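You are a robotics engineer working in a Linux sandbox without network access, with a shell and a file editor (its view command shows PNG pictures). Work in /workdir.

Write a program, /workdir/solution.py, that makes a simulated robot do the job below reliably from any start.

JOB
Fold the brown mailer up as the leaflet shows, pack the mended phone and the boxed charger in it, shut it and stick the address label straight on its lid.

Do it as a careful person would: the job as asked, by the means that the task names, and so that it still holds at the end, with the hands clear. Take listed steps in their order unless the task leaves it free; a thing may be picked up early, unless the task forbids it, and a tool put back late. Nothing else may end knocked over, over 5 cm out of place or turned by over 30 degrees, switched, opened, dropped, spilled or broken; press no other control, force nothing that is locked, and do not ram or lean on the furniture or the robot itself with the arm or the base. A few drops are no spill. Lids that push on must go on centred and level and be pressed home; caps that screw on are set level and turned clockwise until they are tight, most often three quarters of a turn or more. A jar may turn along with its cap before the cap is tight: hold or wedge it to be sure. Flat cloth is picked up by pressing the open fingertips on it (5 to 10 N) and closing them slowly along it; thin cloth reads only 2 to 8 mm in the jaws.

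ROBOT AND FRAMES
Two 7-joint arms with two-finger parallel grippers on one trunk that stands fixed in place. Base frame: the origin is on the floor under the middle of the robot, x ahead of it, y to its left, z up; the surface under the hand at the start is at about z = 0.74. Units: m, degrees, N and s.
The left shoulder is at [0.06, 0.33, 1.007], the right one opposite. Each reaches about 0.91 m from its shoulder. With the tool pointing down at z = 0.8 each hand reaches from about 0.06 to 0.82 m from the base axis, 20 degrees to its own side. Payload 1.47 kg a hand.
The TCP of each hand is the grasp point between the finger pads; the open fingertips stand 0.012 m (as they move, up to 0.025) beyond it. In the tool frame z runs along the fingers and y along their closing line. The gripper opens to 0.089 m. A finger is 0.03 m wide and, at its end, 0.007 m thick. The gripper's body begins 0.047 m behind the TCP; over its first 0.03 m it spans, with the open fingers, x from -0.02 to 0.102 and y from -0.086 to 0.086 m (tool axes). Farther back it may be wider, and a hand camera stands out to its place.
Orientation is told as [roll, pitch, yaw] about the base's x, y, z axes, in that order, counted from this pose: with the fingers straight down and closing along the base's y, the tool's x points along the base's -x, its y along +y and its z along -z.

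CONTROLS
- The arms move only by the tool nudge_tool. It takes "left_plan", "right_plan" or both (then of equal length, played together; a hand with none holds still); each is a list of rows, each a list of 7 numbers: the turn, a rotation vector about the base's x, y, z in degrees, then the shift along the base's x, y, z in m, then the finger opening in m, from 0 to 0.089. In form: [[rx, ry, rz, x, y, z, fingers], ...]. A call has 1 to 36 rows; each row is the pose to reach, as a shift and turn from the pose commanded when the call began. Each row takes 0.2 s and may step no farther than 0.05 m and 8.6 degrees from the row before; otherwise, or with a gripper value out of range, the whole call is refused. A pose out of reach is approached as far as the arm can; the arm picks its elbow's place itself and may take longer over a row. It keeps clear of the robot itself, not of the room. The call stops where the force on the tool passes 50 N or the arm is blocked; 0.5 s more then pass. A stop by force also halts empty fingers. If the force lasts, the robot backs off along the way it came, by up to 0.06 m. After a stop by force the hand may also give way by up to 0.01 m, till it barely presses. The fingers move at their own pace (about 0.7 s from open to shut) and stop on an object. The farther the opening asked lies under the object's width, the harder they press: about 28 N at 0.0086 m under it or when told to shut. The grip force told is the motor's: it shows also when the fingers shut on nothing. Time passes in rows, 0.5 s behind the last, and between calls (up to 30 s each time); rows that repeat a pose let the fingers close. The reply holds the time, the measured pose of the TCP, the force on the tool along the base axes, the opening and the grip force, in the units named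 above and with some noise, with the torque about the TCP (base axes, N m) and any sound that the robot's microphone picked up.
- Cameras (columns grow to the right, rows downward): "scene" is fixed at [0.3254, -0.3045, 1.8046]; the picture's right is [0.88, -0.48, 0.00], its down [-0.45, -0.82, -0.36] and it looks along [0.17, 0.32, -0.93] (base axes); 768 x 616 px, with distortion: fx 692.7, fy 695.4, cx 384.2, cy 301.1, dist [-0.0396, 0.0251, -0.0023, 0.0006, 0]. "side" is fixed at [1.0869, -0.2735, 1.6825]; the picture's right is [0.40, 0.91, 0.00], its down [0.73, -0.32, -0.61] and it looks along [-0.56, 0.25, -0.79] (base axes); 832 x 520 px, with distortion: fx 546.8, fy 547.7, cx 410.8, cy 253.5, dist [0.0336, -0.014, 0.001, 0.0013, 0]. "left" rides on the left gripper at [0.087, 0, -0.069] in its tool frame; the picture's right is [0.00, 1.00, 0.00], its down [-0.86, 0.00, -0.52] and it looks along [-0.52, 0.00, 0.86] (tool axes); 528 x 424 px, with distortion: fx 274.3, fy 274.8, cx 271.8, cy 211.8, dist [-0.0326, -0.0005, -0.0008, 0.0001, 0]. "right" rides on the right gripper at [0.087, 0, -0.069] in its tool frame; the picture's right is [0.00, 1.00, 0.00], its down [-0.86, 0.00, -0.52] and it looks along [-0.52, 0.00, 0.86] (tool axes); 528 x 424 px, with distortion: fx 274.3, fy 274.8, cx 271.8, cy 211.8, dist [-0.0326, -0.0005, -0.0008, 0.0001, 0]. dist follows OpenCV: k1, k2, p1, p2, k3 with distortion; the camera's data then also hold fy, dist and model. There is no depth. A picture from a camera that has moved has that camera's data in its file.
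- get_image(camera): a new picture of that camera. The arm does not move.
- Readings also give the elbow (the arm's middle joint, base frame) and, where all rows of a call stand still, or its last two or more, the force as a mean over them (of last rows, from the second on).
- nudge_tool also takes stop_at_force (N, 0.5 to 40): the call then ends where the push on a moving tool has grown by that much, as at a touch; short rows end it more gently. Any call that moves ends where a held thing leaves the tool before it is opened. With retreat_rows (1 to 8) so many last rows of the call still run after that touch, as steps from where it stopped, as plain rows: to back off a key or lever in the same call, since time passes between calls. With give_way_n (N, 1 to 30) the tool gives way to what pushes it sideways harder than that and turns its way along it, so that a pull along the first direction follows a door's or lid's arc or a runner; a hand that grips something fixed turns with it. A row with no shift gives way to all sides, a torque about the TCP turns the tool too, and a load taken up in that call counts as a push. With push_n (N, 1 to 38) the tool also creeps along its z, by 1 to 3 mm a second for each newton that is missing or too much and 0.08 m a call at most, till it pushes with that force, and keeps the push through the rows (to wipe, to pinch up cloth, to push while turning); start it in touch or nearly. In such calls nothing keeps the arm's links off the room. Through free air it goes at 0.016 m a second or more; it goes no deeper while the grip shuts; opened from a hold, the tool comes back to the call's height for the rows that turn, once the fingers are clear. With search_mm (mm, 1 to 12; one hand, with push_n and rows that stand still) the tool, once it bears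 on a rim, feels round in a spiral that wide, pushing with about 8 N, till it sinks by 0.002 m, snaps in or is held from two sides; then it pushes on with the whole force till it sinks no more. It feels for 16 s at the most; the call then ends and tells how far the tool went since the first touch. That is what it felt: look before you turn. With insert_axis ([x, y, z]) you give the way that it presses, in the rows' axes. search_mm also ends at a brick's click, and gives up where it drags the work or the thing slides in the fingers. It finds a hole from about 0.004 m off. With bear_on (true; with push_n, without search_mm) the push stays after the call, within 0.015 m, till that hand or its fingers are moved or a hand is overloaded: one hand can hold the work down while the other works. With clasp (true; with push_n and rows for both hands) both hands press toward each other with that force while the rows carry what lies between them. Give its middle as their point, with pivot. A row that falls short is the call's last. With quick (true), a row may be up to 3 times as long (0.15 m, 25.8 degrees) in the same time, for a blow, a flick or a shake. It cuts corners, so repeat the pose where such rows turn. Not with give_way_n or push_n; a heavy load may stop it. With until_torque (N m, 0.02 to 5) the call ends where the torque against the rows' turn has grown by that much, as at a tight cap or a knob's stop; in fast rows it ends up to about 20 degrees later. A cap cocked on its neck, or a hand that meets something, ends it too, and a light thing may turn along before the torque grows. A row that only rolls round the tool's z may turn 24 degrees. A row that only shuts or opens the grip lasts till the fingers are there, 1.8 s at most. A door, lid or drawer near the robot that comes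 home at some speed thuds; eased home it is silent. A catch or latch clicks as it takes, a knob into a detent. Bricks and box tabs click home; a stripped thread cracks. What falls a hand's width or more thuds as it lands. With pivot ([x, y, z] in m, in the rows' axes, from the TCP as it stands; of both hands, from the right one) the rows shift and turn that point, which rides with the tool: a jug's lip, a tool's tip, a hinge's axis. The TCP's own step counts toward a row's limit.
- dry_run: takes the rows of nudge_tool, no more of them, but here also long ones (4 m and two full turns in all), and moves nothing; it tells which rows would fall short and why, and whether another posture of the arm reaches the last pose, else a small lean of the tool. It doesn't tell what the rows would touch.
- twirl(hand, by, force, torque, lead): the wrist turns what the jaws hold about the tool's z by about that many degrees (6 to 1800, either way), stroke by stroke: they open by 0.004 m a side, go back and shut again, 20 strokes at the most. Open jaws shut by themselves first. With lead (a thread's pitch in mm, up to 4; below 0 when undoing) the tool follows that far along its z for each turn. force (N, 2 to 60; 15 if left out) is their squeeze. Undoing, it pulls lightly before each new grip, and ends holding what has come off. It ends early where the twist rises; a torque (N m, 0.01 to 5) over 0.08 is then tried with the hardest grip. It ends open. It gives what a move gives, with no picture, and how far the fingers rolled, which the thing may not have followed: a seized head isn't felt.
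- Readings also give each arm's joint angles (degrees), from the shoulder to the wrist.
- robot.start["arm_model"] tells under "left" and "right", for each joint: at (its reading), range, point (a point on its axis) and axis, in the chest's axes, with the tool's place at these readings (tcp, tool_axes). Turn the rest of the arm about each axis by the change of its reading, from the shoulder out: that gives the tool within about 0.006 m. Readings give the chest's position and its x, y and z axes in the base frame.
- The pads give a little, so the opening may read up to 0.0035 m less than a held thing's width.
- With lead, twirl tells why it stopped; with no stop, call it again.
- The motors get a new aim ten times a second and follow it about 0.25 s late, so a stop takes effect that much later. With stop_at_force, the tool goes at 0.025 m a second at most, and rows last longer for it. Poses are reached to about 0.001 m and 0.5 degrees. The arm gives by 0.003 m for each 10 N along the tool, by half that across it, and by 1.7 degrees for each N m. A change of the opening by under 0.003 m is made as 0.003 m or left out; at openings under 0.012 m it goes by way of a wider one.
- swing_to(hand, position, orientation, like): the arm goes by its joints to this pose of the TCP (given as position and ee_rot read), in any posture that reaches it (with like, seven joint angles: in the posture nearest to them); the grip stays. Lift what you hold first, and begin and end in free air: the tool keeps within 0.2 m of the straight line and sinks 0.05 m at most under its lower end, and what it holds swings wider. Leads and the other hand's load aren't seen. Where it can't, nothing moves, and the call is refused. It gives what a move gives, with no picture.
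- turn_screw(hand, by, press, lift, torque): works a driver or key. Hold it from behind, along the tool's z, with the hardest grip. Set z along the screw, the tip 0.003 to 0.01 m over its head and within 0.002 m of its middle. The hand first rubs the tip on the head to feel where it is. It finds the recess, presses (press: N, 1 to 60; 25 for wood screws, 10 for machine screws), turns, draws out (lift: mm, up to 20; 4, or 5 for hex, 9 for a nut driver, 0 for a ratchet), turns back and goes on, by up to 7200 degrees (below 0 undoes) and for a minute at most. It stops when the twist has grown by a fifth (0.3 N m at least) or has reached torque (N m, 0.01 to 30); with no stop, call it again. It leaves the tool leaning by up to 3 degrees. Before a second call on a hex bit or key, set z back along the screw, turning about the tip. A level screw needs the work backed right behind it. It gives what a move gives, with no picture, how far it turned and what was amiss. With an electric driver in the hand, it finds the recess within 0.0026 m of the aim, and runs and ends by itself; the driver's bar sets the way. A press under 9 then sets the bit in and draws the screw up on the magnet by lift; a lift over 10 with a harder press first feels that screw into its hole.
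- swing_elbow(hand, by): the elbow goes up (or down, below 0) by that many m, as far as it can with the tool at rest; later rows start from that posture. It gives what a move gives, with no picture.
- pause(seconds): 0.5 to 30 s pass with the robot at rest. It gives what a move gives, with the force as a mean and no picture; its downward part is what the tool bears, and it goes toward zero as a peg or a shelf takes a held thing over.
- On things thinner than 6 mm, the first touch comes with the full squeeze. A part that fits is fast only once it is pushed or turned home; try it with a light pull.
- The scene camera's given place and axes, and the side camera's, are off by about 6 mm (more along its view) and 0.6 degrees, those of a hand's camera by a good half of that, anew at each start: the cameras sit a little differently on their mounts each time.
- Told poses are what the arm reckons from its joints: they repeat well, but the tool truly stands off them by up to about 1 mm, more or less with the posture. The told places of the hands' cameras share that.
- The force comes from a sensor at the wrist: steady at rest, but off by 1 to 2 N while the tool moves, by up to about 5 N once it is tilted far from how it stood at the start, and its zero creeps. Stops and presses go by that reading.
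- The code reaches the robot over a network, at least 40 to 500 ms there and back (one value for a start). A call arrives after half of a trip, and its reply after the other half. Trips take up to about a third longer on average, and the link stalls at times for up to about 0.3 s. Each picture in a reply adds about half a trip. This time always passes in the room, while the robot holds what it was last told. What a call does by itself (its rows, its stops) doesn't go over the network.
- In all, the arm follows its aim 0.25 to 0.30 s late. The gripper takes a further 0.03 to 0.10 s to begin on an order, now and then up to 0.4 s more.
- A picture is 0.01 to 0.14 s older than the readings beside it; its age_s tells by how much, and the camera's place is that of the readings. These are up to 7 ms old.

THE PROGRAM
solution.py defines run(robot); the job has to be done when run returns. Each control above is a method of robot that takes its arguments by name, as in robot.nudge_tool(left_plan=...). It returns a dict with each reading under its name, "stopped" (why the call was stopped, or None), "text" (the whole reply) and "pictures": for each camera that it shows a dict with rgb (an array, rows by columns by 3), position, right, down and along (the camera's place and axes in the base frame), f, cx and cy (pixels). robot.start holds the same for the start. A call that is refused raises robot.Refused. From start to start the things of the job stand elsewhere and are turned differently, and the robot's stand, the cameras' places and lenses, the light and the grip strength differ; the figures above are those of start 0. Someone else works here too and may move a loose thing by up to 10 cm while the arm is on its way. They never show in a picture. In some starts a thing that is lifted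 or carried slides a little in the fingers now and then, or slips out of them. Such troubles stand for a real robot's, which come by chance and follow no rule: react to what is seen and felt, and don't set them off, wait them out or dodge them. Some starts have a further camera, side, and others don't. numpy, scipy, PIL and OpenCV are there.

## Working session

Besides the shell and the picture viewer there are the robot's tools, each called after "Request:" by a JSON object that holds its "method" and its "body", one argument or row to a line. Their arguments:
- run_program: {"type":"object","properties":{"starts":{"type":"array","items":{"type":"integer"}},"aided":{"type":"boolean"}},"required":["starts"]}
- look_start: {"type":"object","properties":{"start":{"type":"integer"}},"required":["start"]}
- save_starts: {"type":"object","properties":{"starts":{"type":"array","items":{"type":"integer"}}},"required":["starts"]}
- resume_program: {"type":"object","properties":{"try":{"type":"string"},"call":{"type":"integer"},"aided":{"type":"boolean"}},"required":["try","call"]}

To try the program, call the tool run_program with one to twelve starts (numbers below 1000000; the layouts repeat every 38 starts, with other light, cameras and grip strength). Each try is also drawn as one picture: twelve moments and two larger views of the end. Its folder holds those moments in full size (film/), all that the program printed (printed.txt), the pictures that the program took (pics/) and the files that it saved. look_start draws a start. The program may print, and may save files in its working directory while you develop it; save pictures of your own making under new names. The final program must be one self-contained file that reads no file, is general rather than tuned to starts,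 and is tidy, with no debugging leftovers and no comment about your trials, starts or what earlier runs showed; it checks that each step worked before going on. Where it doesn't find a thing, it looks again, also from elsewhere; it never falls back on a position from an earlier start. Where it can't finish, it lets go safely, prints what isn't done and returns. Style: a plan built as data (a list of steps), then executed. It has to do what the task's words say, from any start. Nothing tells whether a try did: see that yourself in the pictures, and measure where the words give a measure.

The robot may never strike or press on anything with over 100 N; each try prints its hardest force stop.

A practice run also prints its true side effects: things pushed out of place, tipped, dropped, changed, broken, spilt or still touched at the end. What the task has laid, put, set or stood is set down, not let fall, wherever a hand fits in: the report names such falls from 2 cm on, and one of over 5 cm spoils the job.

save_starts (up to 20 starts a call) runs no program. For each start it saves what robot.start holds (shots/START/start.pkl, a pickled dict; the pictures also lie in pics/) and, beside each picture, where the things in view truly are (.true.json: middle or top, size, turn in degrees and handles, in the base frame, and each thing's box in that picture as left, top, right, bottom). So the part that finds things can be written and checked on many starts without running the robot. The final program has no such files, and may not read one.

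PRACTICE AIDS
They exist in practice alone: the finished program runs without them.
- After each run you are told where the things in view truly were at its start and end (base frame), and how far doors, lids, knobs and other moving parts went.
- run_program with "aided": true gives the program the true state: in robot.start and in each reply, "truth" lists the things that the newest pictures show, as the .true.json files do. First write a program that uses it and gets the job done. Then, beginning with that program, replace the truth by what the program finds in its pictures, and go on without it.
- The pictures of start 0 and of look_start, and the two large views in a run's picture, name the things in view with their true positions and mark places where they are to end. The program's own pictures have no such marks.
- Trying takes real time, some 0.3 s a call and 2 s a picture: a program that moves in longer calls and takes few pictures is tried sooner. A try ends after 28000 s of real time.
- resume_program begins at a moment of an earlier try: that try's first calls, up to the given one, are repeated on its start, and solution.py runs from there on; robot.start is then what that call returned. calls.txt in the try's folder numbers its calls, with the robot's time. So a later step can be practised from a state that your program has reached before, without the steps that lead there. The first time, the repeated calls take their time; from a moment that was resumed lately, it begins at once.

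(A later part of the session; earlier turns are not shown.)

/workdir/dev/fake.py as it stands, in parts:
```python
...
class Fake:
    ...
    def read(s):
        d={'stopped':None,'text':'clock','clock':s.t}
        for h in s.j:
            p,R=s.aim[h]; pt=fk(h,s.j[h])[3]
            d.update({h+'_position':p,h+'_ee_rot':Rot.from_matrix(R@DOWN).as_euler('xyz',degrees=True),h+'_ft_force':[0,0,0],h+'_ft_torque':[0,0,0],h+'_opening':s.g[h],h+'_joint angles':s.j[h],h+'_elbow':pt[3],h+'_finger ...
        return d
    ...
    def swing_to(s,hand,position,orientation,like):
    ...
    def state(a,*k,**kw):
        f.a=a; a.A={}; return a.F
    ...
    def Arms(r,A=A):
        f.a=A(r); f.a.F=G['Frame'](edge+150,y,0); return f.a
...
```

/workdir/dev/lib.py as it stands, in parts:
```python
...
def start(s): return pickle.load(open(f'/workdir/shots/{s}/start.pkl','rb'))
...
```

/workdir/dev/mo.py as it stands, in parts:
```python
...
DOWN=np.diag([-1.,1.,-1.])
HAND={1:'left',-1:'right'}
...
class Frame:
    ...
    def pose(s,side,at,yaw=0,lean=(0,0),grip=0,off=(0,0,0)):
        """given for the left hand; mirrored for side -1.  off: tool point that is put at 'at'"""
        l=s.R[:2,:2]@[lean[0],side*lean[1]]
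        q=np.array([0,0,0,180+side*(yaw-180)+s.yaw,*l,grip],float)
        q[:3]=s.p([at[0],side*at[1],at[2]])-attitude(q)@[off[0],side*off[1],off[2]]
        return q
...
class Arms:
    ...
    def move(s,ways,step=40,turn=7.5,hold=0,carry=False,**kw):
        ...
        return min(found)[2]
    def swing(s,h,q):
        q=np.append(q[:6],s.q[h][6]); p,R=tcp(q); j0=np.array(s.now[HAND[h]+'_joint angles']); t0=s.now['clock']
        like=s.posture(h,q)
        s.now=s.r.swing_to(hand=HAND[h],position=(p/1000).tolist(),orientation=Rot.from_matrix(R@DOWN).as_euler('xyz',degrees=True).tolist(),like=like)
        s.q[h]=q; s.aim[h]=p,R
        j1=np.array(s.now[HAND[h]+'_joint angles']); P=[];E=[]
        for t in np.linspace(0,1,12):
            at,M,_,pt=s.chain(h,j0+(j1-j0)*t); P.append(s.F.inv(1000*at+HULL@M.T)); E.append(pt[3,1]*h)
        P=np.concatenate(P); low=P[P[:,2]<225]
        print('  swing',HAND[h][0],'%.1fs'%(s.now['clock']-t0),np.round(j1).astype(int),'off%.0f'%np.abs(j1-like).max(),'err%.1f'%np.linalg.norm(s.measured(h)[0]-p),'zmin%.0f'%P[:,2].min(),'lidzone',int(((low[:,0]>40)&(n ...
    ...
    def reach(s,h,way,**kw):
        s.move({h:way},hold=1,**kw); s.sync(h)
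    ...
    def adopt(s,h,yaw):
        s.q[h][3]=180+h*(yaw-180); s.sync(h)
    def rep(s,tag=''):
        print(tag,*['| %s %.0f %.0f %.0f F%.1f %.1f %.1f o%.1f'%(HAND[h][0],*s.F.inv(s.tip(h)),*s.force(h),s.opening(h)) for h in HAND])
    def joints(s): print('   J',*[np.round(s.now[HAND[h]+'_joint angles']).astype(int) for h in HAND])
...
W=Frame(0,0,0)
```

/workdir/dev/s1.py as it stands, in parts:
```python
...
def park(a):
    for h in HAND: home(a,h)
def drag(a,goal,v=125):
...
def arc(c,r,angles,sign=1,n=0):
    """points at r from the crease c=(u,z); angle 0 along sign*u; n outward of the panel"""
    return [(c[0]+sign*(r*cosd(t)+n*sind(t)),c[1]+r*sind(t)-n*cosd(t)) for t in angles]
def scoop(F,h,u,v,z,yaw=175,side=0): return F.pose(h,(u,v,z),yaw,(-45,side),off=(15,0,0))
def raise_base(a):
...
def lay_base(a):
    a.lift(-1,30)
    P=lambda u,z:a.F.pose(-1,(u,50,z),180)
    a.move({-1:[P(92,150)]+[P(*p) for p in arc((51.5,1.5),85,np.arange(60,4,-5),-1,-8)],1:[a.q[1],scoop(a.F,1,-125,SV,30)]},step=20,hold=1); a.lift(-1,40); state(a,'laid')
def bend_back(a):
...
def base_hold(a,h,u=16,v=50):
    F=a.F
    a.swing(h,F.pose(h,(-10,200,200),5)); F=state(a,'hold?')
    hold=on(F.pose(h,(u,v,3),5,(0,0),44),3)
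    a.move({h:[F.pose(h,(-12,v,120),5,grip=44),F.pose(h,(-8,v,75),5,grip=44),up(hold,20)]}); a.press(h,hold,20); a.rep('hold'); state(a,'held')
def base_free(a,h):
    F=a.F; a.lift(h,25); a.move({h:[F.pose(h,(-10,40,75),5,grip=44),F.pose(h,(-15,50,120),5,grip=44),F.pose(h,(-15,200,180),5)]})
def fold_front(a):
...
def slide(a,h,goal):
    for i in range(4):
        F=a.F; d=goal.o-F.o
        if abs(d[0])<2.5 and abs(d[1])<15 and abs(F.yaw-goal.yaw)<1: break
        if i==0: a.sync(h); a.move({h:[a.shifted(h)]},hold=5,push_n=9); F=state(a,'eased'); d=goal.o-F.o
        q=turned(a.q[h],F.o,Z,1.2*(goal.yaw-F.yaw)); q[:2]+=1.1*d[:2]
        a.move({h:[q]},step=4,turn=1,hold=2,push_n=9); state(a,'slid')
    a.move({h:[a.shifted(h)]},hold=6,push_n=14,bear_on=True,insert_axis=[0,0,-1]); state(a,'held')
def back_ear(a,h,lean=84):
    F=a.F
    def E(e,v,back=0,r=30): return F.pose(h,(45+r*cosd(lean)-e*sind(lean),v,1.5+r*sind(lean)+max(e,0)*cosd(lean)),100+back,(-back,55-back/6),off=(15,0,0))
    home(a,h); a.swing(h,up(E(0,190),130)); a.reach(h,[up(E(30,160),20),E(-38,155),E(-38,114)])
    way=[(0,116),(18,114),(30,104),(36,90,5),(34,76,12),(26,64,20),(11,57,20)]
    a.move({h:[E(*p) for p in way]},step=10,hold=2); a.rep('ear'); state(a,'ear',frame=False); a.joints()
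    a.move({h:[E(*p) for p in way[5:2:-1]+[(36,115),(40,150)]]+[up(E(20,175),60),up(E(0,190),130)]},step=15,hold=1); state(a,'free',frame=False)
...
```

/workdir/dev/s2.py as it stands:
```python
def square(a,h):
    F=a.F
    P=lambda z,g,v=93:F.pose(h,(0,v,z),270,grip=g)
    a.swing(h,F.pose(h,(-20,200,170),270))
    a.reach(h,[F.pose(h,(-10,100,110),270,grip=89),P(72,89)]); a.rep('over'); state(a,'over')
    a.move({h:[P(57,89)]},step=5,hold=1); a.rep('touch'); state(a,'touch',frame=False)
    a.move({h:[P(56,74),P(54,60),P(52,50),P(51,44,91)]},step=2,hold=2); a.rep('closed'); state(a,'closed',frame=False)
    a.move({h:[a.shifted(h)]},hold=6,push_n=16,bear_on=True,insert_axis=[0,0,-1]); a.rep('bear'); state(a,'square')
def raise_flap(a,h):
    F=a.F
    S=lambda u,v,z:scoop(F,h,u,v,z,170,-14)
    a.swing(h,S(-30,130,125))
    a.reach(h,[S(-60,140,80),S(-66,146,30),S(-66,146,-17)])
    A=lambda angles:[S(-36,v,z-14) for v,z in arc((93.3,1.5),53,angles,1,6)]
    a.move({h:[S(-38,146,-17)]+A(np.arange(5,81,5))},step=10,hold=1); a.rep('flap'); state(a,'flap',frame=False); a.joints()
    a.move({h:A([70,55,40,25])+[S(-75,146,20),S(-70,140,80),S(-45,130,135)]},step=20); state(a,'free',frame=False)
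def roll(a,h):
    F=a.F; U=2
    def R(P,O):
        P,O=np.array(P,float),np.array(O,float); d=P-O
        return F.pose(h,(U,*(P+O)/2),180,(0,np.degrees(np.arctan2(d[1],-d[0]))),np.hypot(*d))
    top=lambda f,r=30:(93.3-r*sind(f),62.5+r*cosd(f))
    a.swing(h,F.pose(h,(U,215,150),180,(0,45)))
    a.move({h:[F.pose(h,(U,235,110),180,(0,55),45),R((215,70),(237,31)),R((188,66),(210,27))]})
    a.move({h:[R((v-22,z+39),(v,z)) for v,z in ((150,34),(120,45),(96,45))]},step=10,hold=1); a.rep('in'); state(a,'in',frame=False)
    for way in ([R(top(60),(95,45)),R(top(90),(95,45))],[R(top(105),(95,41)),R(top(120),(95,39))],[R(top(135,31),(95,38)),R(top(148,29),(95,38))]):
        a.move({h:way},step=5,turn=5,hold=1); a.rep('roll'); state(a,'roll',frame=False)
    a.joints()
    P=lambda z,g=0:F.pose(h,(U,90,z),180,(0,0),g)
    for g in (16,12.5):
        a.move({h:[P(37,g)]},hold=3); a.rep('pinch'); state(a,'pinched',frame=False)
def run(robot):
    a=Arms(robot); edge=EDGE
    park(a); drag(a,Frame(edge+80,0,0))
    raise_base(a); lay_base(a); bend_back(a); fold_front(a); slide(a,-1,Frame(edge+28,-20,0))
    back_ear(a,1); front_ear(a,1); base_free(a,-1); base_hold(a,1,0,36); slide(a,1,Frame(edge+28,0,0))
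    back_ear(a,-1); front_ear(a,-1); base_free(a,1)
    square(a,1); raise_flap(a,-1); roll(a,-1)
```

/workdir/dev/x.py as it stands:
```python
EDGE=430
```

Request:
{"method": "run_program", "body": {
  "starts": [5],
  "aided": true
}}

```text
start 5: the program ran to its end; ended at 296 s after 159 calls; force stops 0; side effects: post box right front ear is still touched; post box left back ear is still touched; post box lid is still touched; picture: runs/044_start5/film.png
truly, at the start (base frame, m): brown mailer middle [0.543, 0.072, 0.741], turned -89.0 degrees; mended phone middle [0.687, -0.282, 0.754], turned 139.0 degrees; brown mailer inside top [0.547, 0.072, 0.743], turned -89.0 degrees; boxed charger middle [0.764, -0.194, 0.756], turned 139.0 degrees; address label middle [0.672, 0.381, 0.815], turned -55.0 degrees; brown mailer left front ear middle [0.461, 0.183, 0.741], turned to -0.0 degrees (shut 90.0, open 0.0); brown mailer front wall middle [0.461, 0.071, 0.741], turned to 0.0 degrees (shut 90.0, open 0.0); brown mailer left outer wall middle [0.541, 0.196, 0.741], turned to -0.0 degrees (shut 90.0, open 0.0); brown mailer left wall top middle [0.541, 0.229, 0.741], turned to -0.0 degrees (shut 90.0, open 0.0); brown mailer left inner wall middle [0.54, 0.262, 0.741], turned to -0.0 degrees (shut 90.0, open 0.0); brown mailer left back ear middle [0.622, 0.185, 0.741], turned to 0.0 degrees (shut 90.0, open 0.0); brown mailer right front ear middle [0.463, -0.042, 0.741], turned to -0.0 degrees (shut 90.0, open 0.0); brown mailer back wall middle [0.625, 0.073, 0.741], turned to -0.0 degrees (shut 90.0, open 0.0); brown mailer right outer wall middle [0.544, -0.052, 0.741], turned to -0.0 degrees (shut 90.0, open 0.0); brown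 mailer right wall top middle [0.544, -0.086, 0.741], turned to -0.0 degrees (shut 90.0, open 0.0); brown mailer left lid wing middle [0.704, 0.178, 0.741], turned to 0.0 degrees (shut 90.0, open 0.0)
truly, at the end (base frame, m): brown mailer middle [0.464, -0.002, 0.742], turned -80.0 degrees; mended phone middle [0.687, -0.282, 0.754], turned 139.0 degrees; brown mailer inside top [0.468, -0.002, 0.744], turned -80.0 degrees; boxed charger middle [0.764, -0.194, 0.756], turned 139.0 degrees; address label middle [0.672, 0.381, 0.815], turned -55.0 degrees; brown mailer right front ear middle [0.437, -0.095, 0.778], turned to 97.7 degrees (shut 90.0, open 0.0); brown mailer left back ear middle [0.481, 0.096, 0.773], turned to 78.8 degrees (shut 90.0, open 0.0); brown mailer right back ear middle [0.513, -0.091, 0.774], turned to 73.8 degrees (shut 90.0, open 0.0); brown mailer left lid wing middle [0.522, 0.114, 0.849], turned to 0.1 degrees (shut 90.0, open 0.0); brown mailer right outer wall middle [0.485, -0.125, 0.743], turned to 0.3 degrees (shut 90.0, open 0.0); brown mailer left outer wall middle [0.444, 0.12, 0.742], turned to 1.1 degrees (shut 90.0, open 0.0); brown mailer left front ear middle [0.386, 0.099, 0.769], turned to 4.6 degrees (shut 90.0, open 0.0); brown mailer right wall top middle [0.49, -0.158, 0.743], turned to 0.3 degrees (shut 90.0, open 0.0); brown mailer front wall middle [0.402, -0.013, 0.77], turned to 67.4 degrees (shut 90.0, open 0.0); brown mailer back wall middle [0.519, 0.007, 0.772], turned to 83.3 degrees (shut 90.0, open 0.0); brown mailer lid middle [0.539, 0.011, 0.849], turned to -13.7 degrees (shut 90.0, open 0.0)
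truly, parts that move: brown mailer left front ear turns from 90 (shut) to 0 (open) degrees: -0 at the start, -13.3 to 10.5 on the way, 4.6 at the end; brown mailer front wall turns from 90 (shut) to 0 (open) degrees: 0 at the start, -0.1 to 141.3 on the way, 67.4 at the end; brown mailer left outer wall turns from 90 (shut) to 0 (open) degrees: -0 at the start, -0 to 1.3 on the way, 1.1 at the end; brown mailer left wall top turns from 90 (shut) to 0 (open) degrees: -0 at the start, -0 to 0.5 on the way, 0.4 at the end; brown mailer left inner wall turns from 90 (shut) to 0 (open) degrees: -0 at the start, -0 to -0 on the way, -0 at the end; brown mailer left back ear turns from 90 (shut) to 0 (open) degrees: 0 at the start, -27.9 to 148 on the way, 78.8 at the end; brown mailer right front ear turns from 90 (shut) to 0 (open) degrees: -0 at the start, -13.3 to 99.5 on the way, 97.7 at the end; brown mailer back wall turns from 90 (shut) to 0 (open) degrees: -0 at the start, -0.1 to 147.3 on the way, 83.3 at the end
f3 err0.2 zmin170 lidzone 0 elb0.34 
ear | l -23 59 2 F0.1 0.9 14.0 o45.5 | r -51 -69 24 F-0.2 -0.4 0.0 o45.1
## ear [0.452, 0.0, 0.741] -93.0 0 F=74 B=68 lfe=9 rfe=14 lbe=77 rbe=74
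pinch | l -21 59 2 F3.0 1.1 13.1 o44.4 | r -45 -69 24 F1.3 0.1 0.2 o11.9
## pinch [0.458, 0.002, 0.741] -89.0 0 F=80 B=68 lfe=-5 rfe=14 lbe=77 rbe=74
## free [0.458, 0.002, 0.741] -89.0 0 F=76 B=68 lfe=3 rfe=14 lbe=77 rbe=74
  swing l 5.9s [ 13  -9   6 132   1  57 103] off6 err0.4 zmin169 lidzone 0 elb0.33 
over | l -0 93 71 F-0.5 0.7 0.6 o88.6 | r 12 -199 170 F-0.1 -0.5 0.0 o0.0
## over [0.454, 0.003, 0.741] -88.0 0 F=76 B=68 lfe=3 lbe=77
touch | l 11 85 60 F0.1 0.4 4.1 o89.2 | r -15 -205 170 F0.0 -0.4 -0.1 o0.0
## touch [0.454, 0.003, 0.742] -88.0 0 F=76 B=68 lfe=3 lbe=78
closed | l 14 83 60 F1.4 1.4 11.8 o44.4 | r -15 -205 170 F-0.1 -0.4 0.0 o0.0
## closed [0.454, 0.003, 0.742] -88.0 0 F=76 B=83 lid=-14 lfe=3 lbe=77
bear | l 15 83 60 F0.8 2.5 16.3 o44.4 | r -15 -205 170 F0.0 -0.6 0.1 o0.0
## square [0.454, 0.003, 0.742] -88.0 0 F=76 B=83 lid=-13 lfe=3 lbe=78
  swing r 2.5s [ 43 -11   2 155 -80  40 100] off2 err0.3 zmin115 lidzone 0 elb0.33 
flap | l 14 81 59 F0.3 -0.2 15.7 o44.4 | r -46 -112 30 F0.0 -0.1 0.4 o0.0
## flap [0.472, -0.005, 0.742] -76.0 0 F=64 B=83 lid=-11 lfe=5 rfe=15 lbe=76
   J [ 24  12   7 128  -4  38 119] [ 43   8   6 150 -94  43 122]
## free [0.474, -0.006, 0.742] -76.0 0 F=64 B=83 lid=-11 lfe=5 rfe=15 lbe=74
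  swing r 3.5s [  4   0 -11 134  50  65 -39] off11 err0.4 zmin82 lidzone 0 elb0.35 
in | l 15 81 59 F1.0 0.8 15.2 o44.8 | r 1 -85 65 F0.2 -1.2 0.3 o45.1
## in [0.464, -0.002, 0.743] -81.0 1 B=83 lid=-14 lfe=5 rfe=95 lbe=79 rbe=74
roll | l 15 81 59 F0.7 1.0 15.4 o44.8 | r 2 -80 54 F-0.2 -1.2 -0.2 o36.7
## roll [0.463, -0.002, 0.743] -81.0 1 F=69 B=83 lfe=5 rfe=94 lbe=80 rbe=74
roll | l 14 81 59 F0.7 0.3 15.1 o44.8 | r 2 -81 43 F0.4 -1.1 0.7 o28.7
## roll [0.463, -0.002, 0.743] -81.0 1 F=70 B=83 lfe=5 rfe=96 lbe=80 rbe=74
roll | l 15 81 59 F1.5 0.5 14.6 o44.8 | r 2 -87 38 F-0.1 -1.6 0.7 o17.5
## roll [0.464, -0.002, 0.742] -80.0 0 F=67 B=83 lid=-14 lfe=5 rfe=100 lbe=79 rbe=74
   J [ 24  12   7 128  -4  38 119] [ 41  15  -9 128   3  37  28]
pinch | l 15 81 59 F1.2 -0.3 15.6 o44.8 | r 2 -90 37 F0.0 -1.0 0.4 o17.5
## pinched [0.464, -0.002, 0.742] -80.0 0 F=67 B=83 lid=-14 lfe=5 rfe=93 lbe=79 rbe=74
pinch | l 15 81 59 F0.8 0.2 15.6 o44.8 | r 2 -90 37 F0.2 -1.0 0.3 o12.9
## pinched [0.464, -0.002, 0.742] -80.0 0 F=67 B=83 lid=-14 lfe=5 rfe=98 lbe=79 rbe=74
```

```bash
cd /workdir; head -90 runs/044_start5/printed.txt | cut -c1-170
```

```text
  swing l 4.1s [ 14 -17   1 132   0  65  15] off1 err0.5 zmin219 lidzone 0 elb0.35 
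  swing r 3.1s [ 15 -17   0 132   0  65  15] off0 err0.5 zmin218 lidzone 0 elb0.38 
## drag [0.543, 0.072, 0.741] -89.0 0 
## drag [0.515, 0.007, 0.742] -89.0 0 
## drag [0.512, 0.001, 0.742] -90.0 0 
  swing l 2.7s [ 44   0   3 146 -89  31 121] off3 err0.6 zmin100 lidzone 7 elb0.29 
hold | l -136 43 19 F0.3 -0.2 0.0 o0.0 | r 95 -48 4 F-6.0 -2.4 19.6 o52.2
## held [0.514, 0.002, 0.742] -90.0 0 
raised | l 52 45 139 F-3.5 1.2 0.9 o0.0 | r 96 -48 5 F-0.8 -0.5 19.3 o52.5
   J [ 37  10  -5 127 -83  22 102] [21 50  7 75 -1 63 27]
## up [0.528, 0.006, 0.773] -91.0 37 B=37
## laid [0.515, 0.006, 0.742] -92.0 0 B=35
  swing r 2.6s [ 20  37   1  66   0  77 112] off1 err0.5 zmin190 lidzone 7 elb0.30 
  swing l 5.6s [  41    1    8  142 -100   38 -131] off8 err0.4 zmin93 lidzone 0 elb0.30 
hold | l -29 -21 9 F-4.7 6.5 22.8 o0.0 | r 149 -104 200 F0.0 -0.2 -0.1 o0.0
## held [0.516, 0.005, 0.741] -92.0 0 B=34
   J [  48   28    3  129 -113   43 -112] [ 20  37   1  66   0  77 112]
pressed | l -30 -20 9 F-3.4 5.4 21.4 o0.0 | r 20 -23 25 F2.0 -3.2 26.0 o0.0
## bent [0.517, 0.004, 0.741] -92.0 0 B=147 lid=-14 lbe=-28 rbe=-28
## free [0.516, 0.003, 0.741] -92.0 0 B=80 lbe=-11 rbe=-11
  swing l 5.6s [ 41  -2   4 147 -91  29 120] off4 err0.6 zmin94 lidzone 0 elb0.30 
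  swing r 5.9s [  17   -1    0  119    0   62 -156] off0 err0.4 zmin181 lidzone 0 elb0.32 
## hold? [0.515, 0.005, 0.741] -92.0 0 B=80 lbe=-11
hold | l -135 42 30 F0.3 0.1 0.4 o0.0 | r 17 -48 2 F-6.2 -3.3 20.2 o45.5
## held [0.516, 0.005, 0.741] -92.0 0 B=78 lbe=-11 rbe=-11
130 | l -28 42 32 F-1.8 -0.1 3.2 o0.0 | r 18 -48 3 F-2.8 -2.6 20.0 o45.1
pressed | l -26 42 22 F-12.3 6.2 22.9 o0.0 | r 19 -48 3 F-1.6 -2.5 19.1 o45.1
## bent [0.52, 0.006, 0.741] -93.0 0 F=141 B=78 lfe=-13 rfe=-13 lbe=-11 rbe=-11
## free [0.52, 0.006, 0.741] -93.0 0 F=76 B=78 lbe=-11 rbe=-11
## eased [0.52, 0.006, 0.741] -93.0 0 F=76 B=78 lbe=-11 rbe=-11
## slid [0.472, -0.006, 0.741] -94.0 0 F=76 B=75 lbe=-11 rbe=-11
## slid [0.461, -0.016, 0.741] -92.0 0 F=76 B=74 lbe=-11 rbe=-11
## slid [0.459, -0.018, 0.741] -92.0 0 F=76 B=74 lbe=-11 rbe=-11
## slid [0.458, -0.019, 0.741] -91.0 0 F=76 B=74 lbe=-11 rbe=-11
## held [0.458, -0.019, 0.741] -91.0 0 F=76 B=74 lbe=-11 rbe=-11
  swing l 1.4s [ 15 -18   0 130   0  67  15] off0 err0.4 zmin169 lidzone 0 elb0.34 
  swing l 3.5s [  -6   11    0  126   60   69 -124] off0 err0.6 zmin149 lidzone 0 elb0.34 
ear | l 32 64 20 F-0.7 -0.1 0.6 o0.0 | r 4 -71 2 F-1.8 -0.1 14.5 o44.8
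## ear [0.458, -0.019, 0.741] -91.0 0 F=76 B=68 lbe=148 rbe=-11
   J [   6   23   15  135  112   39 -148] [  18   20   12  130   -7   30 -150]
## free [0.458, -0.019, 0.741] -91.0 0 F=76 B=68 rbe=-11
  swing l 3.6s [ 14 -18   1 130   0  67  15] off1 err0.5 zmin149 lidzone 0 elb0.34 
  swing l 2.6s [ 12  -4   8 127   1  57 108] off8 err1.1 zmin169 lidzone 0 elb0.34 
ear | l -52 70 25 F-1.1 -0.2 0.5 o45.1 | r 6 -73 2 F1.2 -2.2 13.3 o44.8
## ear [0.477, -0.027, 0.741] -103.0 0 F=98 B=69 lfe=10 lbe=77 rbe=-11
pinch | l -48 70 24 F-0.4 0.2 -0.2 o11.5 | r 6 -73 2 F1.2 -2.1 13.3 o44.8
## pinch [0.477, -0.027, 0.741] -103.0 0 F=83 B=69 lfe=10 lbe=77 rbe=-11
## free [0.479, -0.027, 0.741] -104.0 0 F=76 B=69 lfe=10 lbe=77 rbe=-11
  swing l 5.9s [  24   -9   -3  128   -1   62 -154] off3 err0.4 zmin171 lidzone 0 elb0.33 
## hold? [0.477, -0.027, 0.741] -104.0 0 lfe=10 rbe=-11
hold | l 2 35 3 F-5.5 3.8 19.6 o45.8 | r 10 -195 180 F0.1 -0.3 -0.2 o0.0
## held [0.478, -0.027, 0.741] -104.0 0 F=76 B=69 lfe=10 lbe=77
## eased [0.478, -0.027, 0.741] -104.0 0 F=76 B=69 lfe=10 lbe=77
## slid [0.46, -0.012, 0.741] -100.0 0 F=76 B=70 lfe=10 lbe=77
## slid [0.456, -0.008, 0.741] -98.0 0 F=76 B=70 lfe=10 lbe=77
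## slid [0.454, -0.005, 0.741] -97.0 0 F=74 B=69 lfe=10 lbe=77
## slid [0.452, -0.003, 0.741] -95.0 0 F=70 B=69 lfe=10 lbe=77
## held [0.452, -0.003, 0.741] -95.0 0 F=70 B=69 lfe=10 lbe=77
  swing r 5.0s [ 14 -18   1 130   0  67  15] off1 err0.6 zmin180 lidzone 0 elb0.34 
  swing r 3.5s [  -1    4   -9  135   63   68 -125] off9 err0.5 zmin149 lidzone 0 elb0.34 
ear | l -23 60 2 F-0.5 2.2 14.1 o45.1 | r 29 -59 20 F-0.7 -0.5 0.2 o0.0
## ear [0.452, 0.0, 0.742] -93.0 0 F=70 B=70 lfe=10 lbe=77 rbe=143
   J [  37   19   -1  131    0   30 -106] [  12   19    7  141  122   41 -152]
## free [0.452, 0.0, 0.742] -93.0 0 F=70 B=70 lfe=10 lbe=77 rbe=74
  swing r 3.6s [ 14 -18   1 130   1  67  14] off1 err0.4 zmin149 lidzone 0 elb0.34 
  swing r 2.7s [ 15 -10   3 134   1  57 113] off3 err0.2 zmin170 lidzone 0 elb0.34 
ear | l -23 59 2 F0.1 0.9 14.0 o45.5 | r -51 -69 24 F-0.2 -0.4 0.0 o45.1
## ear [0.452, 0.0, 0.741] -93.0 0 F=74 B=68 lfe=9 rfe=14 lbe=77 rbe=74
pinch | l -21 59 2 F3.0 1.1 13.1 o44.4 | r -45 -69 24 F1.3 0.1 0.2 o11.9
## pinch [0.458, 0.002, 0.741] -89.0 0 F=80 B=68 lfe=-5 rfe=14 lbe=77 rbe=74
## free [0.458, 0.002, 0.741] -89.0 0 F=76 B=68 lfe=3 rfe=14 lbe=77 rbe=74
  swing l 5.9s [ 13  -9   6 132   1  57 103] off6 err0.4 zmin169 lidzone 0 elb0.33 
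over | l -0 93 71 F-0.5 0.7 0.6 o88.6 | r 12 -199 170 F-0.1 -0.5 0.0 o0.0
## over [0.454, 0.003, 0.741] -88.0 0 F=76 B=68 lfe=3 lbe=77
touch | l 11 85 60 F0.1 0.4 4.1 o89.2 | r -15 -205 170 F0.0 -0.4 -0.1 o0.0
## touch [0.454, 0.003, 0.742] -88.0 0 F=76 B=68 lfe=3 lbe=78
closed | l 14 83 60 F1.4 1.4 11.8 o44.4 | r -15 -205 170 F-0.1 -0.4 0.0 o0.0
## closed [0.454, 0.003, 0.742] -88.0 0 F=76 B=83 lid=-14 lfe=3 lbe=77
bear | l 15 83 60 F0.8 2.5 16.3 o44.4 | r -15 -205 170 F0.0 -0.6 0.1 o0.0
## square [0.454, 0.003, 0.742] -88.0 0 F=76 B=83 lid=-13 lfe=3 lbe=78
  swing r 2.5s [ 43 -11   2 155 -80  40 100] off2 err0.3 zmin115 lidzone 0 elb0.33 
flap | l 14 81 59 F0.3 -0.2 15.7 o44.4 | r -46 -112 30 F0.0 -0.1 0.4 o0.0
## flap [0.472, -0.005, 0.742] -76.0 0 F=64 B=83 lid=-11 lfe=5 rfe=15 lbe=76
   J [ 24  12   7 128  -4  38 119] [ 43   8   6 150 -94  43 122]
## free [0.474, -0.006, 0.742] -76.0 0 F=64 B=83 lid=-11 lfe=5 rfe=15 lbe=74
  swing r 3.5s [  4   0 -11 134  50  65 -39] off11 err0.4 zmin82 lidzone 0 elb0.35 
in | l 15 81 59 F1.0 0.8 15.2 o44.8 | r 1 -85 65 F0.2 -1.2 0.3 o45.1
## in [0.464, -0.002, 0.743] -81.0 1 B=83 lid=-14 lfe=5 rfe=95 lbe=79 rbe=74
roll | l 15 81 59 F0.7 1.0 15.4 o44.8 | r 2 -80 54 F-0.2 -1.2 -0.2 o36.7
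## roll [0.463, -0.002, 0.743] -81.0 1 F=69 B=83 lfe=5 rfe=94 lbe=80 rbe=74
```

View /workdir/runs/044_start5/film.png

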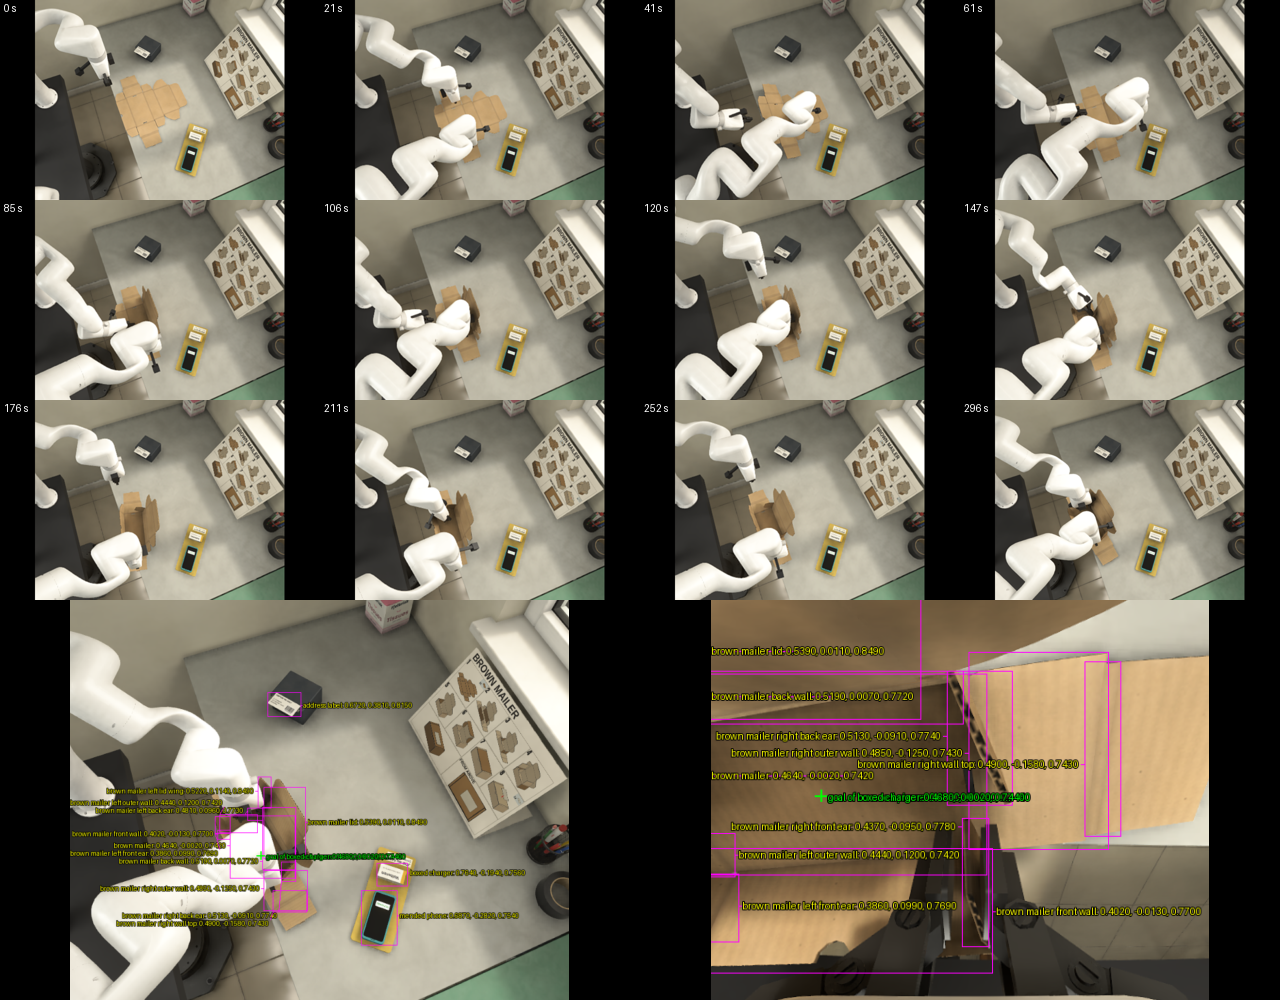

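```bash
cd /workdir
python3 - <<'E'
s=open('dev/s1.py').read()
s=s[:s.index('def back_ear')]+'''def ears(a,h):
    F=a.F
    def E(k,x,v,z=31,back=0): return F.pose(h,(k*(51.5-x),v,z),100+back,(-back,55-back/6),off=(15,0,0))
    a.swing(h,E(-1,40,190,160))
    for k,back in ((-1,0),(1,20)):
        way=[(-8,127),(10,124),(24,110,34),(34,91,38,back/4),(35,73,37,back*.6),(27,62,34,back),(15,56,31,back)]
        a.move({h:[E(k,-30,150,70 if k<0 else 35),E(k,-32,127)]},hold=1)
        a.move({h:[E(k,*p) for p in way]},step=10,hold=2); a.rep('ear'); state(a,'ear',frame=False)
        a.move({h:[E(k,*way[5]),E(k,35,74,35,back*.6),E(k,38,84,80,back*.6),E(k,38,150,80)]},step=20); state(a,'free',frame=False)
    a.move({h:[E(-1,40,190,160)]})
'''
open('dev/s1.py','w').write(s)
s=open('dev/s2.py').read()
s='''def square(a,h):
    F=a.F
    P=lambda z,g,v=94,u=0:F.pose(h,(u,v,z),270,grip=g)
    a.swing(h,F.pose(h,(-10,200,200),270)); F=state(a,'over')
    a.reach(h,[F.pose(h,(-25,100,150),270,grip=89),F.pose(h,(-15,96,85),270,grip=89),P(70,89)])
    a.move({h:[P(52,89,96,-3)]},step=5,hold=1); a.rep('touch'); state(a,'touch',frame=False)
    a.move({h:[P(50,74,96,-3),P(48,60,95,-3),P(46,50,94,-4)]},step=2,hold=2); a.rep('closed'); state(a,'closed',frame=False)
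    a.move({h:[P(45,38,92,-4)]},step=2,hold=2); a.rep('closed'); state(a,'closed',frame=False)
    a.move({h:[P(44,40,84,-4)]},step=2,hold=2); a.rep('in'); state(a,'square')
def raise_flap(a,h):
    F=a.F
    S=lambda u,v,z:scoop(F,h,u,v,z,170,-14)
    a.swing(h,S(-30,150,135))
    a.reach(h,[S(-60,146,80),S(-66,146,30),S(-66,146,-17)])
    A=lambda angles:[S(-36,v,z-14) for v,z in arc((93.3,1.5),53,angles,1,6)]
    a.move({h:[S(-38,146,-17)]+A(np.arange(5,91,5))},step=10,hold=1); a.rep('flap'); state(a,'flap',frame=False); a.joints()
    a.move({h:A([70,55,40,25])+[S(-75,146,20),S(-75,140,80),S(-60,140,150)]},step=25); state(a,'free',frame=False)
'''+s[s.index('def roll'):s.index('def run')]+'''def run(robot):
    a=Arms(robot); edge=EDGE
    park(a); drag(a,Frame(edge+80,0,0))
    raise_base(a); lay_base(a); bend_back(a); fold_front(a); slide(a,-1,Frame(edge+28,-20,0))
    ears(a,1); raise_flap(a,1); base_free(a,-1); base_hold(a,1,0,36); slide(a,1,Frame(edge+28,0,0))
    ears(a,-1); raise_flap(a,-1); base_free(a,1)
    square(a,1); roll(a,-1)
'''
open('dev/s2.py','w').write(s)
E
cat dev/mo.py dev/s1.py dev/s2.py dev/x.py > solution.py; python3 dev/fake.py 280 0 430 0; sed -n 55,80p runs/044_start5/calls.txt
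```

```text
55 109.0 s nudge_tool
56 113.6 s nudge_tool
57 116.5 s nudge_tool
58 116.6 s get_image
59 120.4 s nudge_tool
60 120.4 s get_image
61 122.2 s nudge_tool
62 122.3 s get_image
63 123.5 s nudge_tool
64 127.8 s nudge_tool
65 128.0 s get_image
66 130.0 s nudge_tool
67 130.0 s get_image
68 131.7 s nudge_tool
69 131.7 s get_image
70 133.3 s nudge_tool
71 133.4 s get_image
72 135.4 s nudge_tool
73 135.4 s get_image
74 136.8 s swing_to
75 140.3 s swing_to
76 142.5 s nudge_tool
77 146.8 s nudge_tool
78 146.9 s get_image
79 151.9 s nudge_tool
80 152.0 s get_image== edge 280.0 0.0
fold_front:219 elbow [ 74. -33. -16. 165. -48.  43.  90.] 0.45
ears:231 elbow [ 72. -42. -41. 148. -28.  69.  50.] 0.50
ears:234 J4 left [ -17.  -30.    1.  171.   56.   72. -131.]
ears:235 J4 left [ -12.   -5.   18.  176.   90.   56. -160.]
raise_flap:250 elbow [ 53. -33.   2. 169. -27.  68.  45.] 0.42
raise_flap:254 elbow [ 83. -30.   6. 169. -47.  66. 108.] 0.43
base_hold:205 elbow [ 83. -35.   5. 168. -46.  69. 103.] 0.45
time 246
== edge 430.0 0.0
raise_flap:250 swing low left 68
time 245
```

```bash
cd /workdir; python3 - <<'E'
import sys; sys.path.insert(0,'dev')
from lib import *
s=start(5)
import numpy as np
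am={h:{k:np.round(np.array(v),6).tolist() for k,v in s['arm_model'][h].items() if k in('axis','point','at','tcp','tool_axes')} for h in ('left','right')}
open('dev/am.py','w').write('AM=%r\ndef resume(robot,l,r):\n    if "arm_model" not in robot.start: print("no model"); robot.start["arm_model"]=AM\n    robot.start.setdefault("chest position",[0,0,1.007])\n    a=Arms(robot); a.adopt(1,l); a.adopt(-1,r); state(a,"resumed"); return a\n'%am)
print(s['arm_model'].keys(), s['chest position'])
E
cat > dev/x.py <<'E'
def run(robot):
    a=resume(robot,180,5); edge=430
    ears(a,1); raise_flap(a,1); base_free(a,-1); base_hold(a,1,0,36); slide(a,1,Frame(edge+28,0,0))
    ears(a,-1); raise_flap(a,-1); base_free(a,1)
    square(a,1); roll(a,-1)
E
cat > dev/mk <<'E'
#!/bin/sh
cd /workdir; cat dev/mo.py dev/s1.py dev/s2.py dev/am.py dev/x.py > solution.py; python3 -c "compile(open('solution.py').read(),'s','exec')"; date
E
chmod +x dev/mk; dev/mk
```

```text
dict_keys(['left', 'right']) [-0.0001, -0.0001, 1.0069]
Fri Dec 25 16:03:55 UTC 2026
```

Request:
{"method": "resume_program", "body": {
  "try": "044_start5",
  "call": 73,
  "aided": true
}}

```text
start 5: the program crashed; ended at 158 s after 14 calls; force stops 0; side effects: post box is still touched; post box right side is still touched; picture: runs/045_start5/film.png
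truly, at the start (base frame, m): brown mailer middle [0.543, 0.072, 0.741], turned -89.0 degrees; mended phone middle [0.687, -0.282, 0.754], turned 139.0 degrees; brown mailer inside top [0.547, 0.072, 0.743], turned -89.0 degrees; boxed charger middle [0.764, -0.194, 0.756], turned 139.0 degrees; address label middle [0.672, 0.381, 0.815], turned -55.0 degrees; brown mailer left front ear middle [0.461, 0.183, 0.741], turned to -0.0 degrees (shut 90.0, open 0.0); brown mailer front wall middle [0.461, 0.071, 0.741], turned to 0.0 degrees (shut 90.0, open 0.0); brown mailer left outer wall middle [0.541, 0.196, 0.741], turned to -0.0 degrees (shut 90.0, open 0.0); brown mailer left wall top middle [0.541, 0.229, 0.741], turned to -0.0 degrees (shut 90.0, open 0.0); brown mailer left inner wall middle [0.54, 0.262, 0.741], turned to -0.0 degrees (shut 90.0, open 0.0); brown mailer left back ear middle [0.622, 0.185, 0.741], turned to 0.0 degrees (shut 90.0, open 0.0); brown mailer right front ear middle [0.463, -0.042, 0.741], turned to -0.0 degrees (shut 90.0, open 0.0); brown mailer back wall middle [0.625, 0.073, 0.741], turned to -0.0 degrees (shut 90.0, open 0.0); brown mailer right outer wall middle [0.544, -0.052, 0.741], turned to -0.0 degrees (shut 90.0, open 0.0); brown mailer right wall top middle [0.544, -0.086, 0.741], turned to -0.0 degrees (shut 90.0, open 0.0); brown mailer left lid wing middle [0.704, 0.178, 0.741], turned to 0.0 degrees (shut 90.0, open 0.0)
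truly, at the end (base frame, m): brown mailer middle [0.459, -0.02, 0.741], turned -91.0 degrees; mended phone middle [0.687, -0.282, 0.754], turned 139.0 degrees; brown mailer inside top [0.463, -0.02, 0.743], turned -91.0 degrees; boxed charger middle [0.764, -0.194, 0.756], turned 139.0 degrees; address label middle [0.672, 0.381, 0.815], turned -55.0 degrees; brown mailer right outer wall middle [0.457, -0.144, 0.741], turned to 0.0 degrees (shut 90.0, open 0.0); brown mailer right back ear middle [0.522, -0.133, 0.767], turned to -10.6 degrees (shut 90.0, open 0.0); brown mailer right front ear middle [0.394, -0.131, 0.768], turned to -1.1 degrees (shut 90.0, open 0.0); brown mailer right wall top middle [0.456, -0.177, 0.742], turned to 0.4 degrees (shut 90.0, open 0.0); brown mailer back wall middle [0.52, -0.021, 0.77], turned to 70.4 degrees (shut 90.0, open 0.0); brown mailer front wall middle [0.396, -0.018, 0.77], turned to 68.9 degrees (shut 90.0, open 0.0); brown mailer right lid wing middle [0.545, -0.125, 0.846], turned to 1.2 degrees (shut 90.0, open 0.0); brown mailer right inner wall middle [0.455, -0.21, 0.742], turned to -0.0 degrees (shut 90.0, open 0.0); brown mailer lid middle [0.547, -0.021, 0.846], turned to -0.0 degrees (shut 90.0, open 0.0); brown mailer left inner wall middle [0.462, 0.171, 0.742], turned to -0.0 degrees (shut 90.0, open 0.0); brown mailer left lid wing middle [0.549, 0.083, 0.846], turned to 0.1 degrees (shut 90.0, open 0.0)
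truly, parts that move: brown mailer left front ear turns from 90 (shut) to 0 (open) degrees: -0 at the start, -13.3 to 163.8 on the way, 84.9 at the end; brown mailer front wall turns from 90 (shut) to 0 (open) degrees: 0 at the start, -0.1 to 141.3 on the way, 68.9 at the end; brown mailer left outer wall turns from 90 (shut) to 0 (open) degrees: -0 at the start, -0 to -0 on the way, 0 at the end; brown mailer left wall top turns from 90 (shut) to 0 (open) degrees: -0 at the start, -0 to 0.3 on the way, 0.2 at the end; brown mailer left inner wall turns from 90 (shut) to 0 (open) degrees: -0 at the start, -0 to -0 on the way, -0 at the end; brown mailer left back ear turns from 90 (shut) to 0 (open) degrees: 0 at the start, -27.9 to 150 on the way, 77.8 at the end; brown mailer right front ear turns from 90 (shut) to 0 (open) degrees: -0 at the start, -13.3 to 0.1 on the way, -1.1 at the end; brown mailer back wall turns from 90 (shut) to 0 (open) degrees: -0 at the start, -0.1 to 147.3 on the way, 70.4 at the end
## resumed [0.458, -0.019, 0.741] -91.0 0 F=76 B=74 lbe=-11 rbe=-11
  swing l 3.7s [  -5    1   -2  138   61   69 -126] off2 err0.9 zmin132 lidzone 0 elb0.34 
ear | l -39 65 19 F2.1 0.8 0.0 o0.0 | r 4 -71 2 F-1.8 -0.2 14.6 o44.8
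## ear [0.458, -0.019, 0.741] -91.0 0 F=68 B=74 lfe=164 lbe=-11 rbe=-11
## free [0.458, -0.02, 0.741] -91.0 0 F=68 B=74 lfe=85 lbe=-11 rbe=-11
ear | l 31 63 19 F-0.3 0.3 -0.2 o0.0 | r 4 -71 2 F-1.8 -0.2 14.4 o44.8
## ear [0.459, -0.02, 0.741] -91.0 0 F=69 B=71 lfe=95 lbe=150 rbe=-11
## free [0.459, -0.02, 0.741] -91.0 0 F=69 B=70 lfe=85 lbe=78 rbe=-11
Traceback (most recent call last):
  File "solution.py", line 284, in run
    ears(a,1); raise_flap(a,1); base_free(a,-1); base_hold(a,1,0,36); slide(a,1,Frame(edge+28,0,0))
               ~~~~~~~~~~^^^^^
  File "solution.py", line 250, in raise_flap
    a.swing(h,S(-30,150,135))
    ~~~~~~~^^^^^^^^^^^^^^^^^^
  File "solution.py", line 101, in swing
    s.now=s.r.swing_to(hand=HAND[h],position=(p/1000).tolist(),orientation=Rot.from_matrix(R@DOWN).as_euler('xyz',degrees=True).tolist(),like=like)
          ~~~~~~~~~~~~^^^^^^^^^^^^^^^^^^^^^^^^^^^^^^^^^^^^^^^^^^^^^^^^^^^^^^^^^^^^^^^^^^^^^^^^^^^^^^^^^^^^^^^^^^^^^^^^^^^^^^^^^^^^^^^^^^^^^^^^^^^^^
Refused: it found no way there; nothing moved
```

```bash
cd /workdir; python3 - <<'E'
s=open('dev/mo.py').read()
s=s.replace('''        s.now=s.r.swing_to(hand=HAND[h],position=(p/1000).tolist(),orientation=Rot.from_matrix(R@DOWN).as_euler('xyz',degrees=True).tolist(),like=like)
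''','''        try: s.now=s.r.swing_to(hand=HAND[h],position=(p/1000).tolist(),orientation=Rot.from_matrix(R@DOWN).as_euler('xyz',degrees=True).tolist(),like=like)
        except s.r.Refused:
            if not detour: raise
            print('  detour'); s.swing(h,W.pose(h,(430,230,200),180),False); return s.swing(h,q,False)
''').replace("def swing(s,h,q):","def swing(s,h,q,detour=True):")
open('dev/mo.py','w').write(s)
E
dev/mk
```

```text
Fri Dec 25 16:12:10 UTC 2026
```

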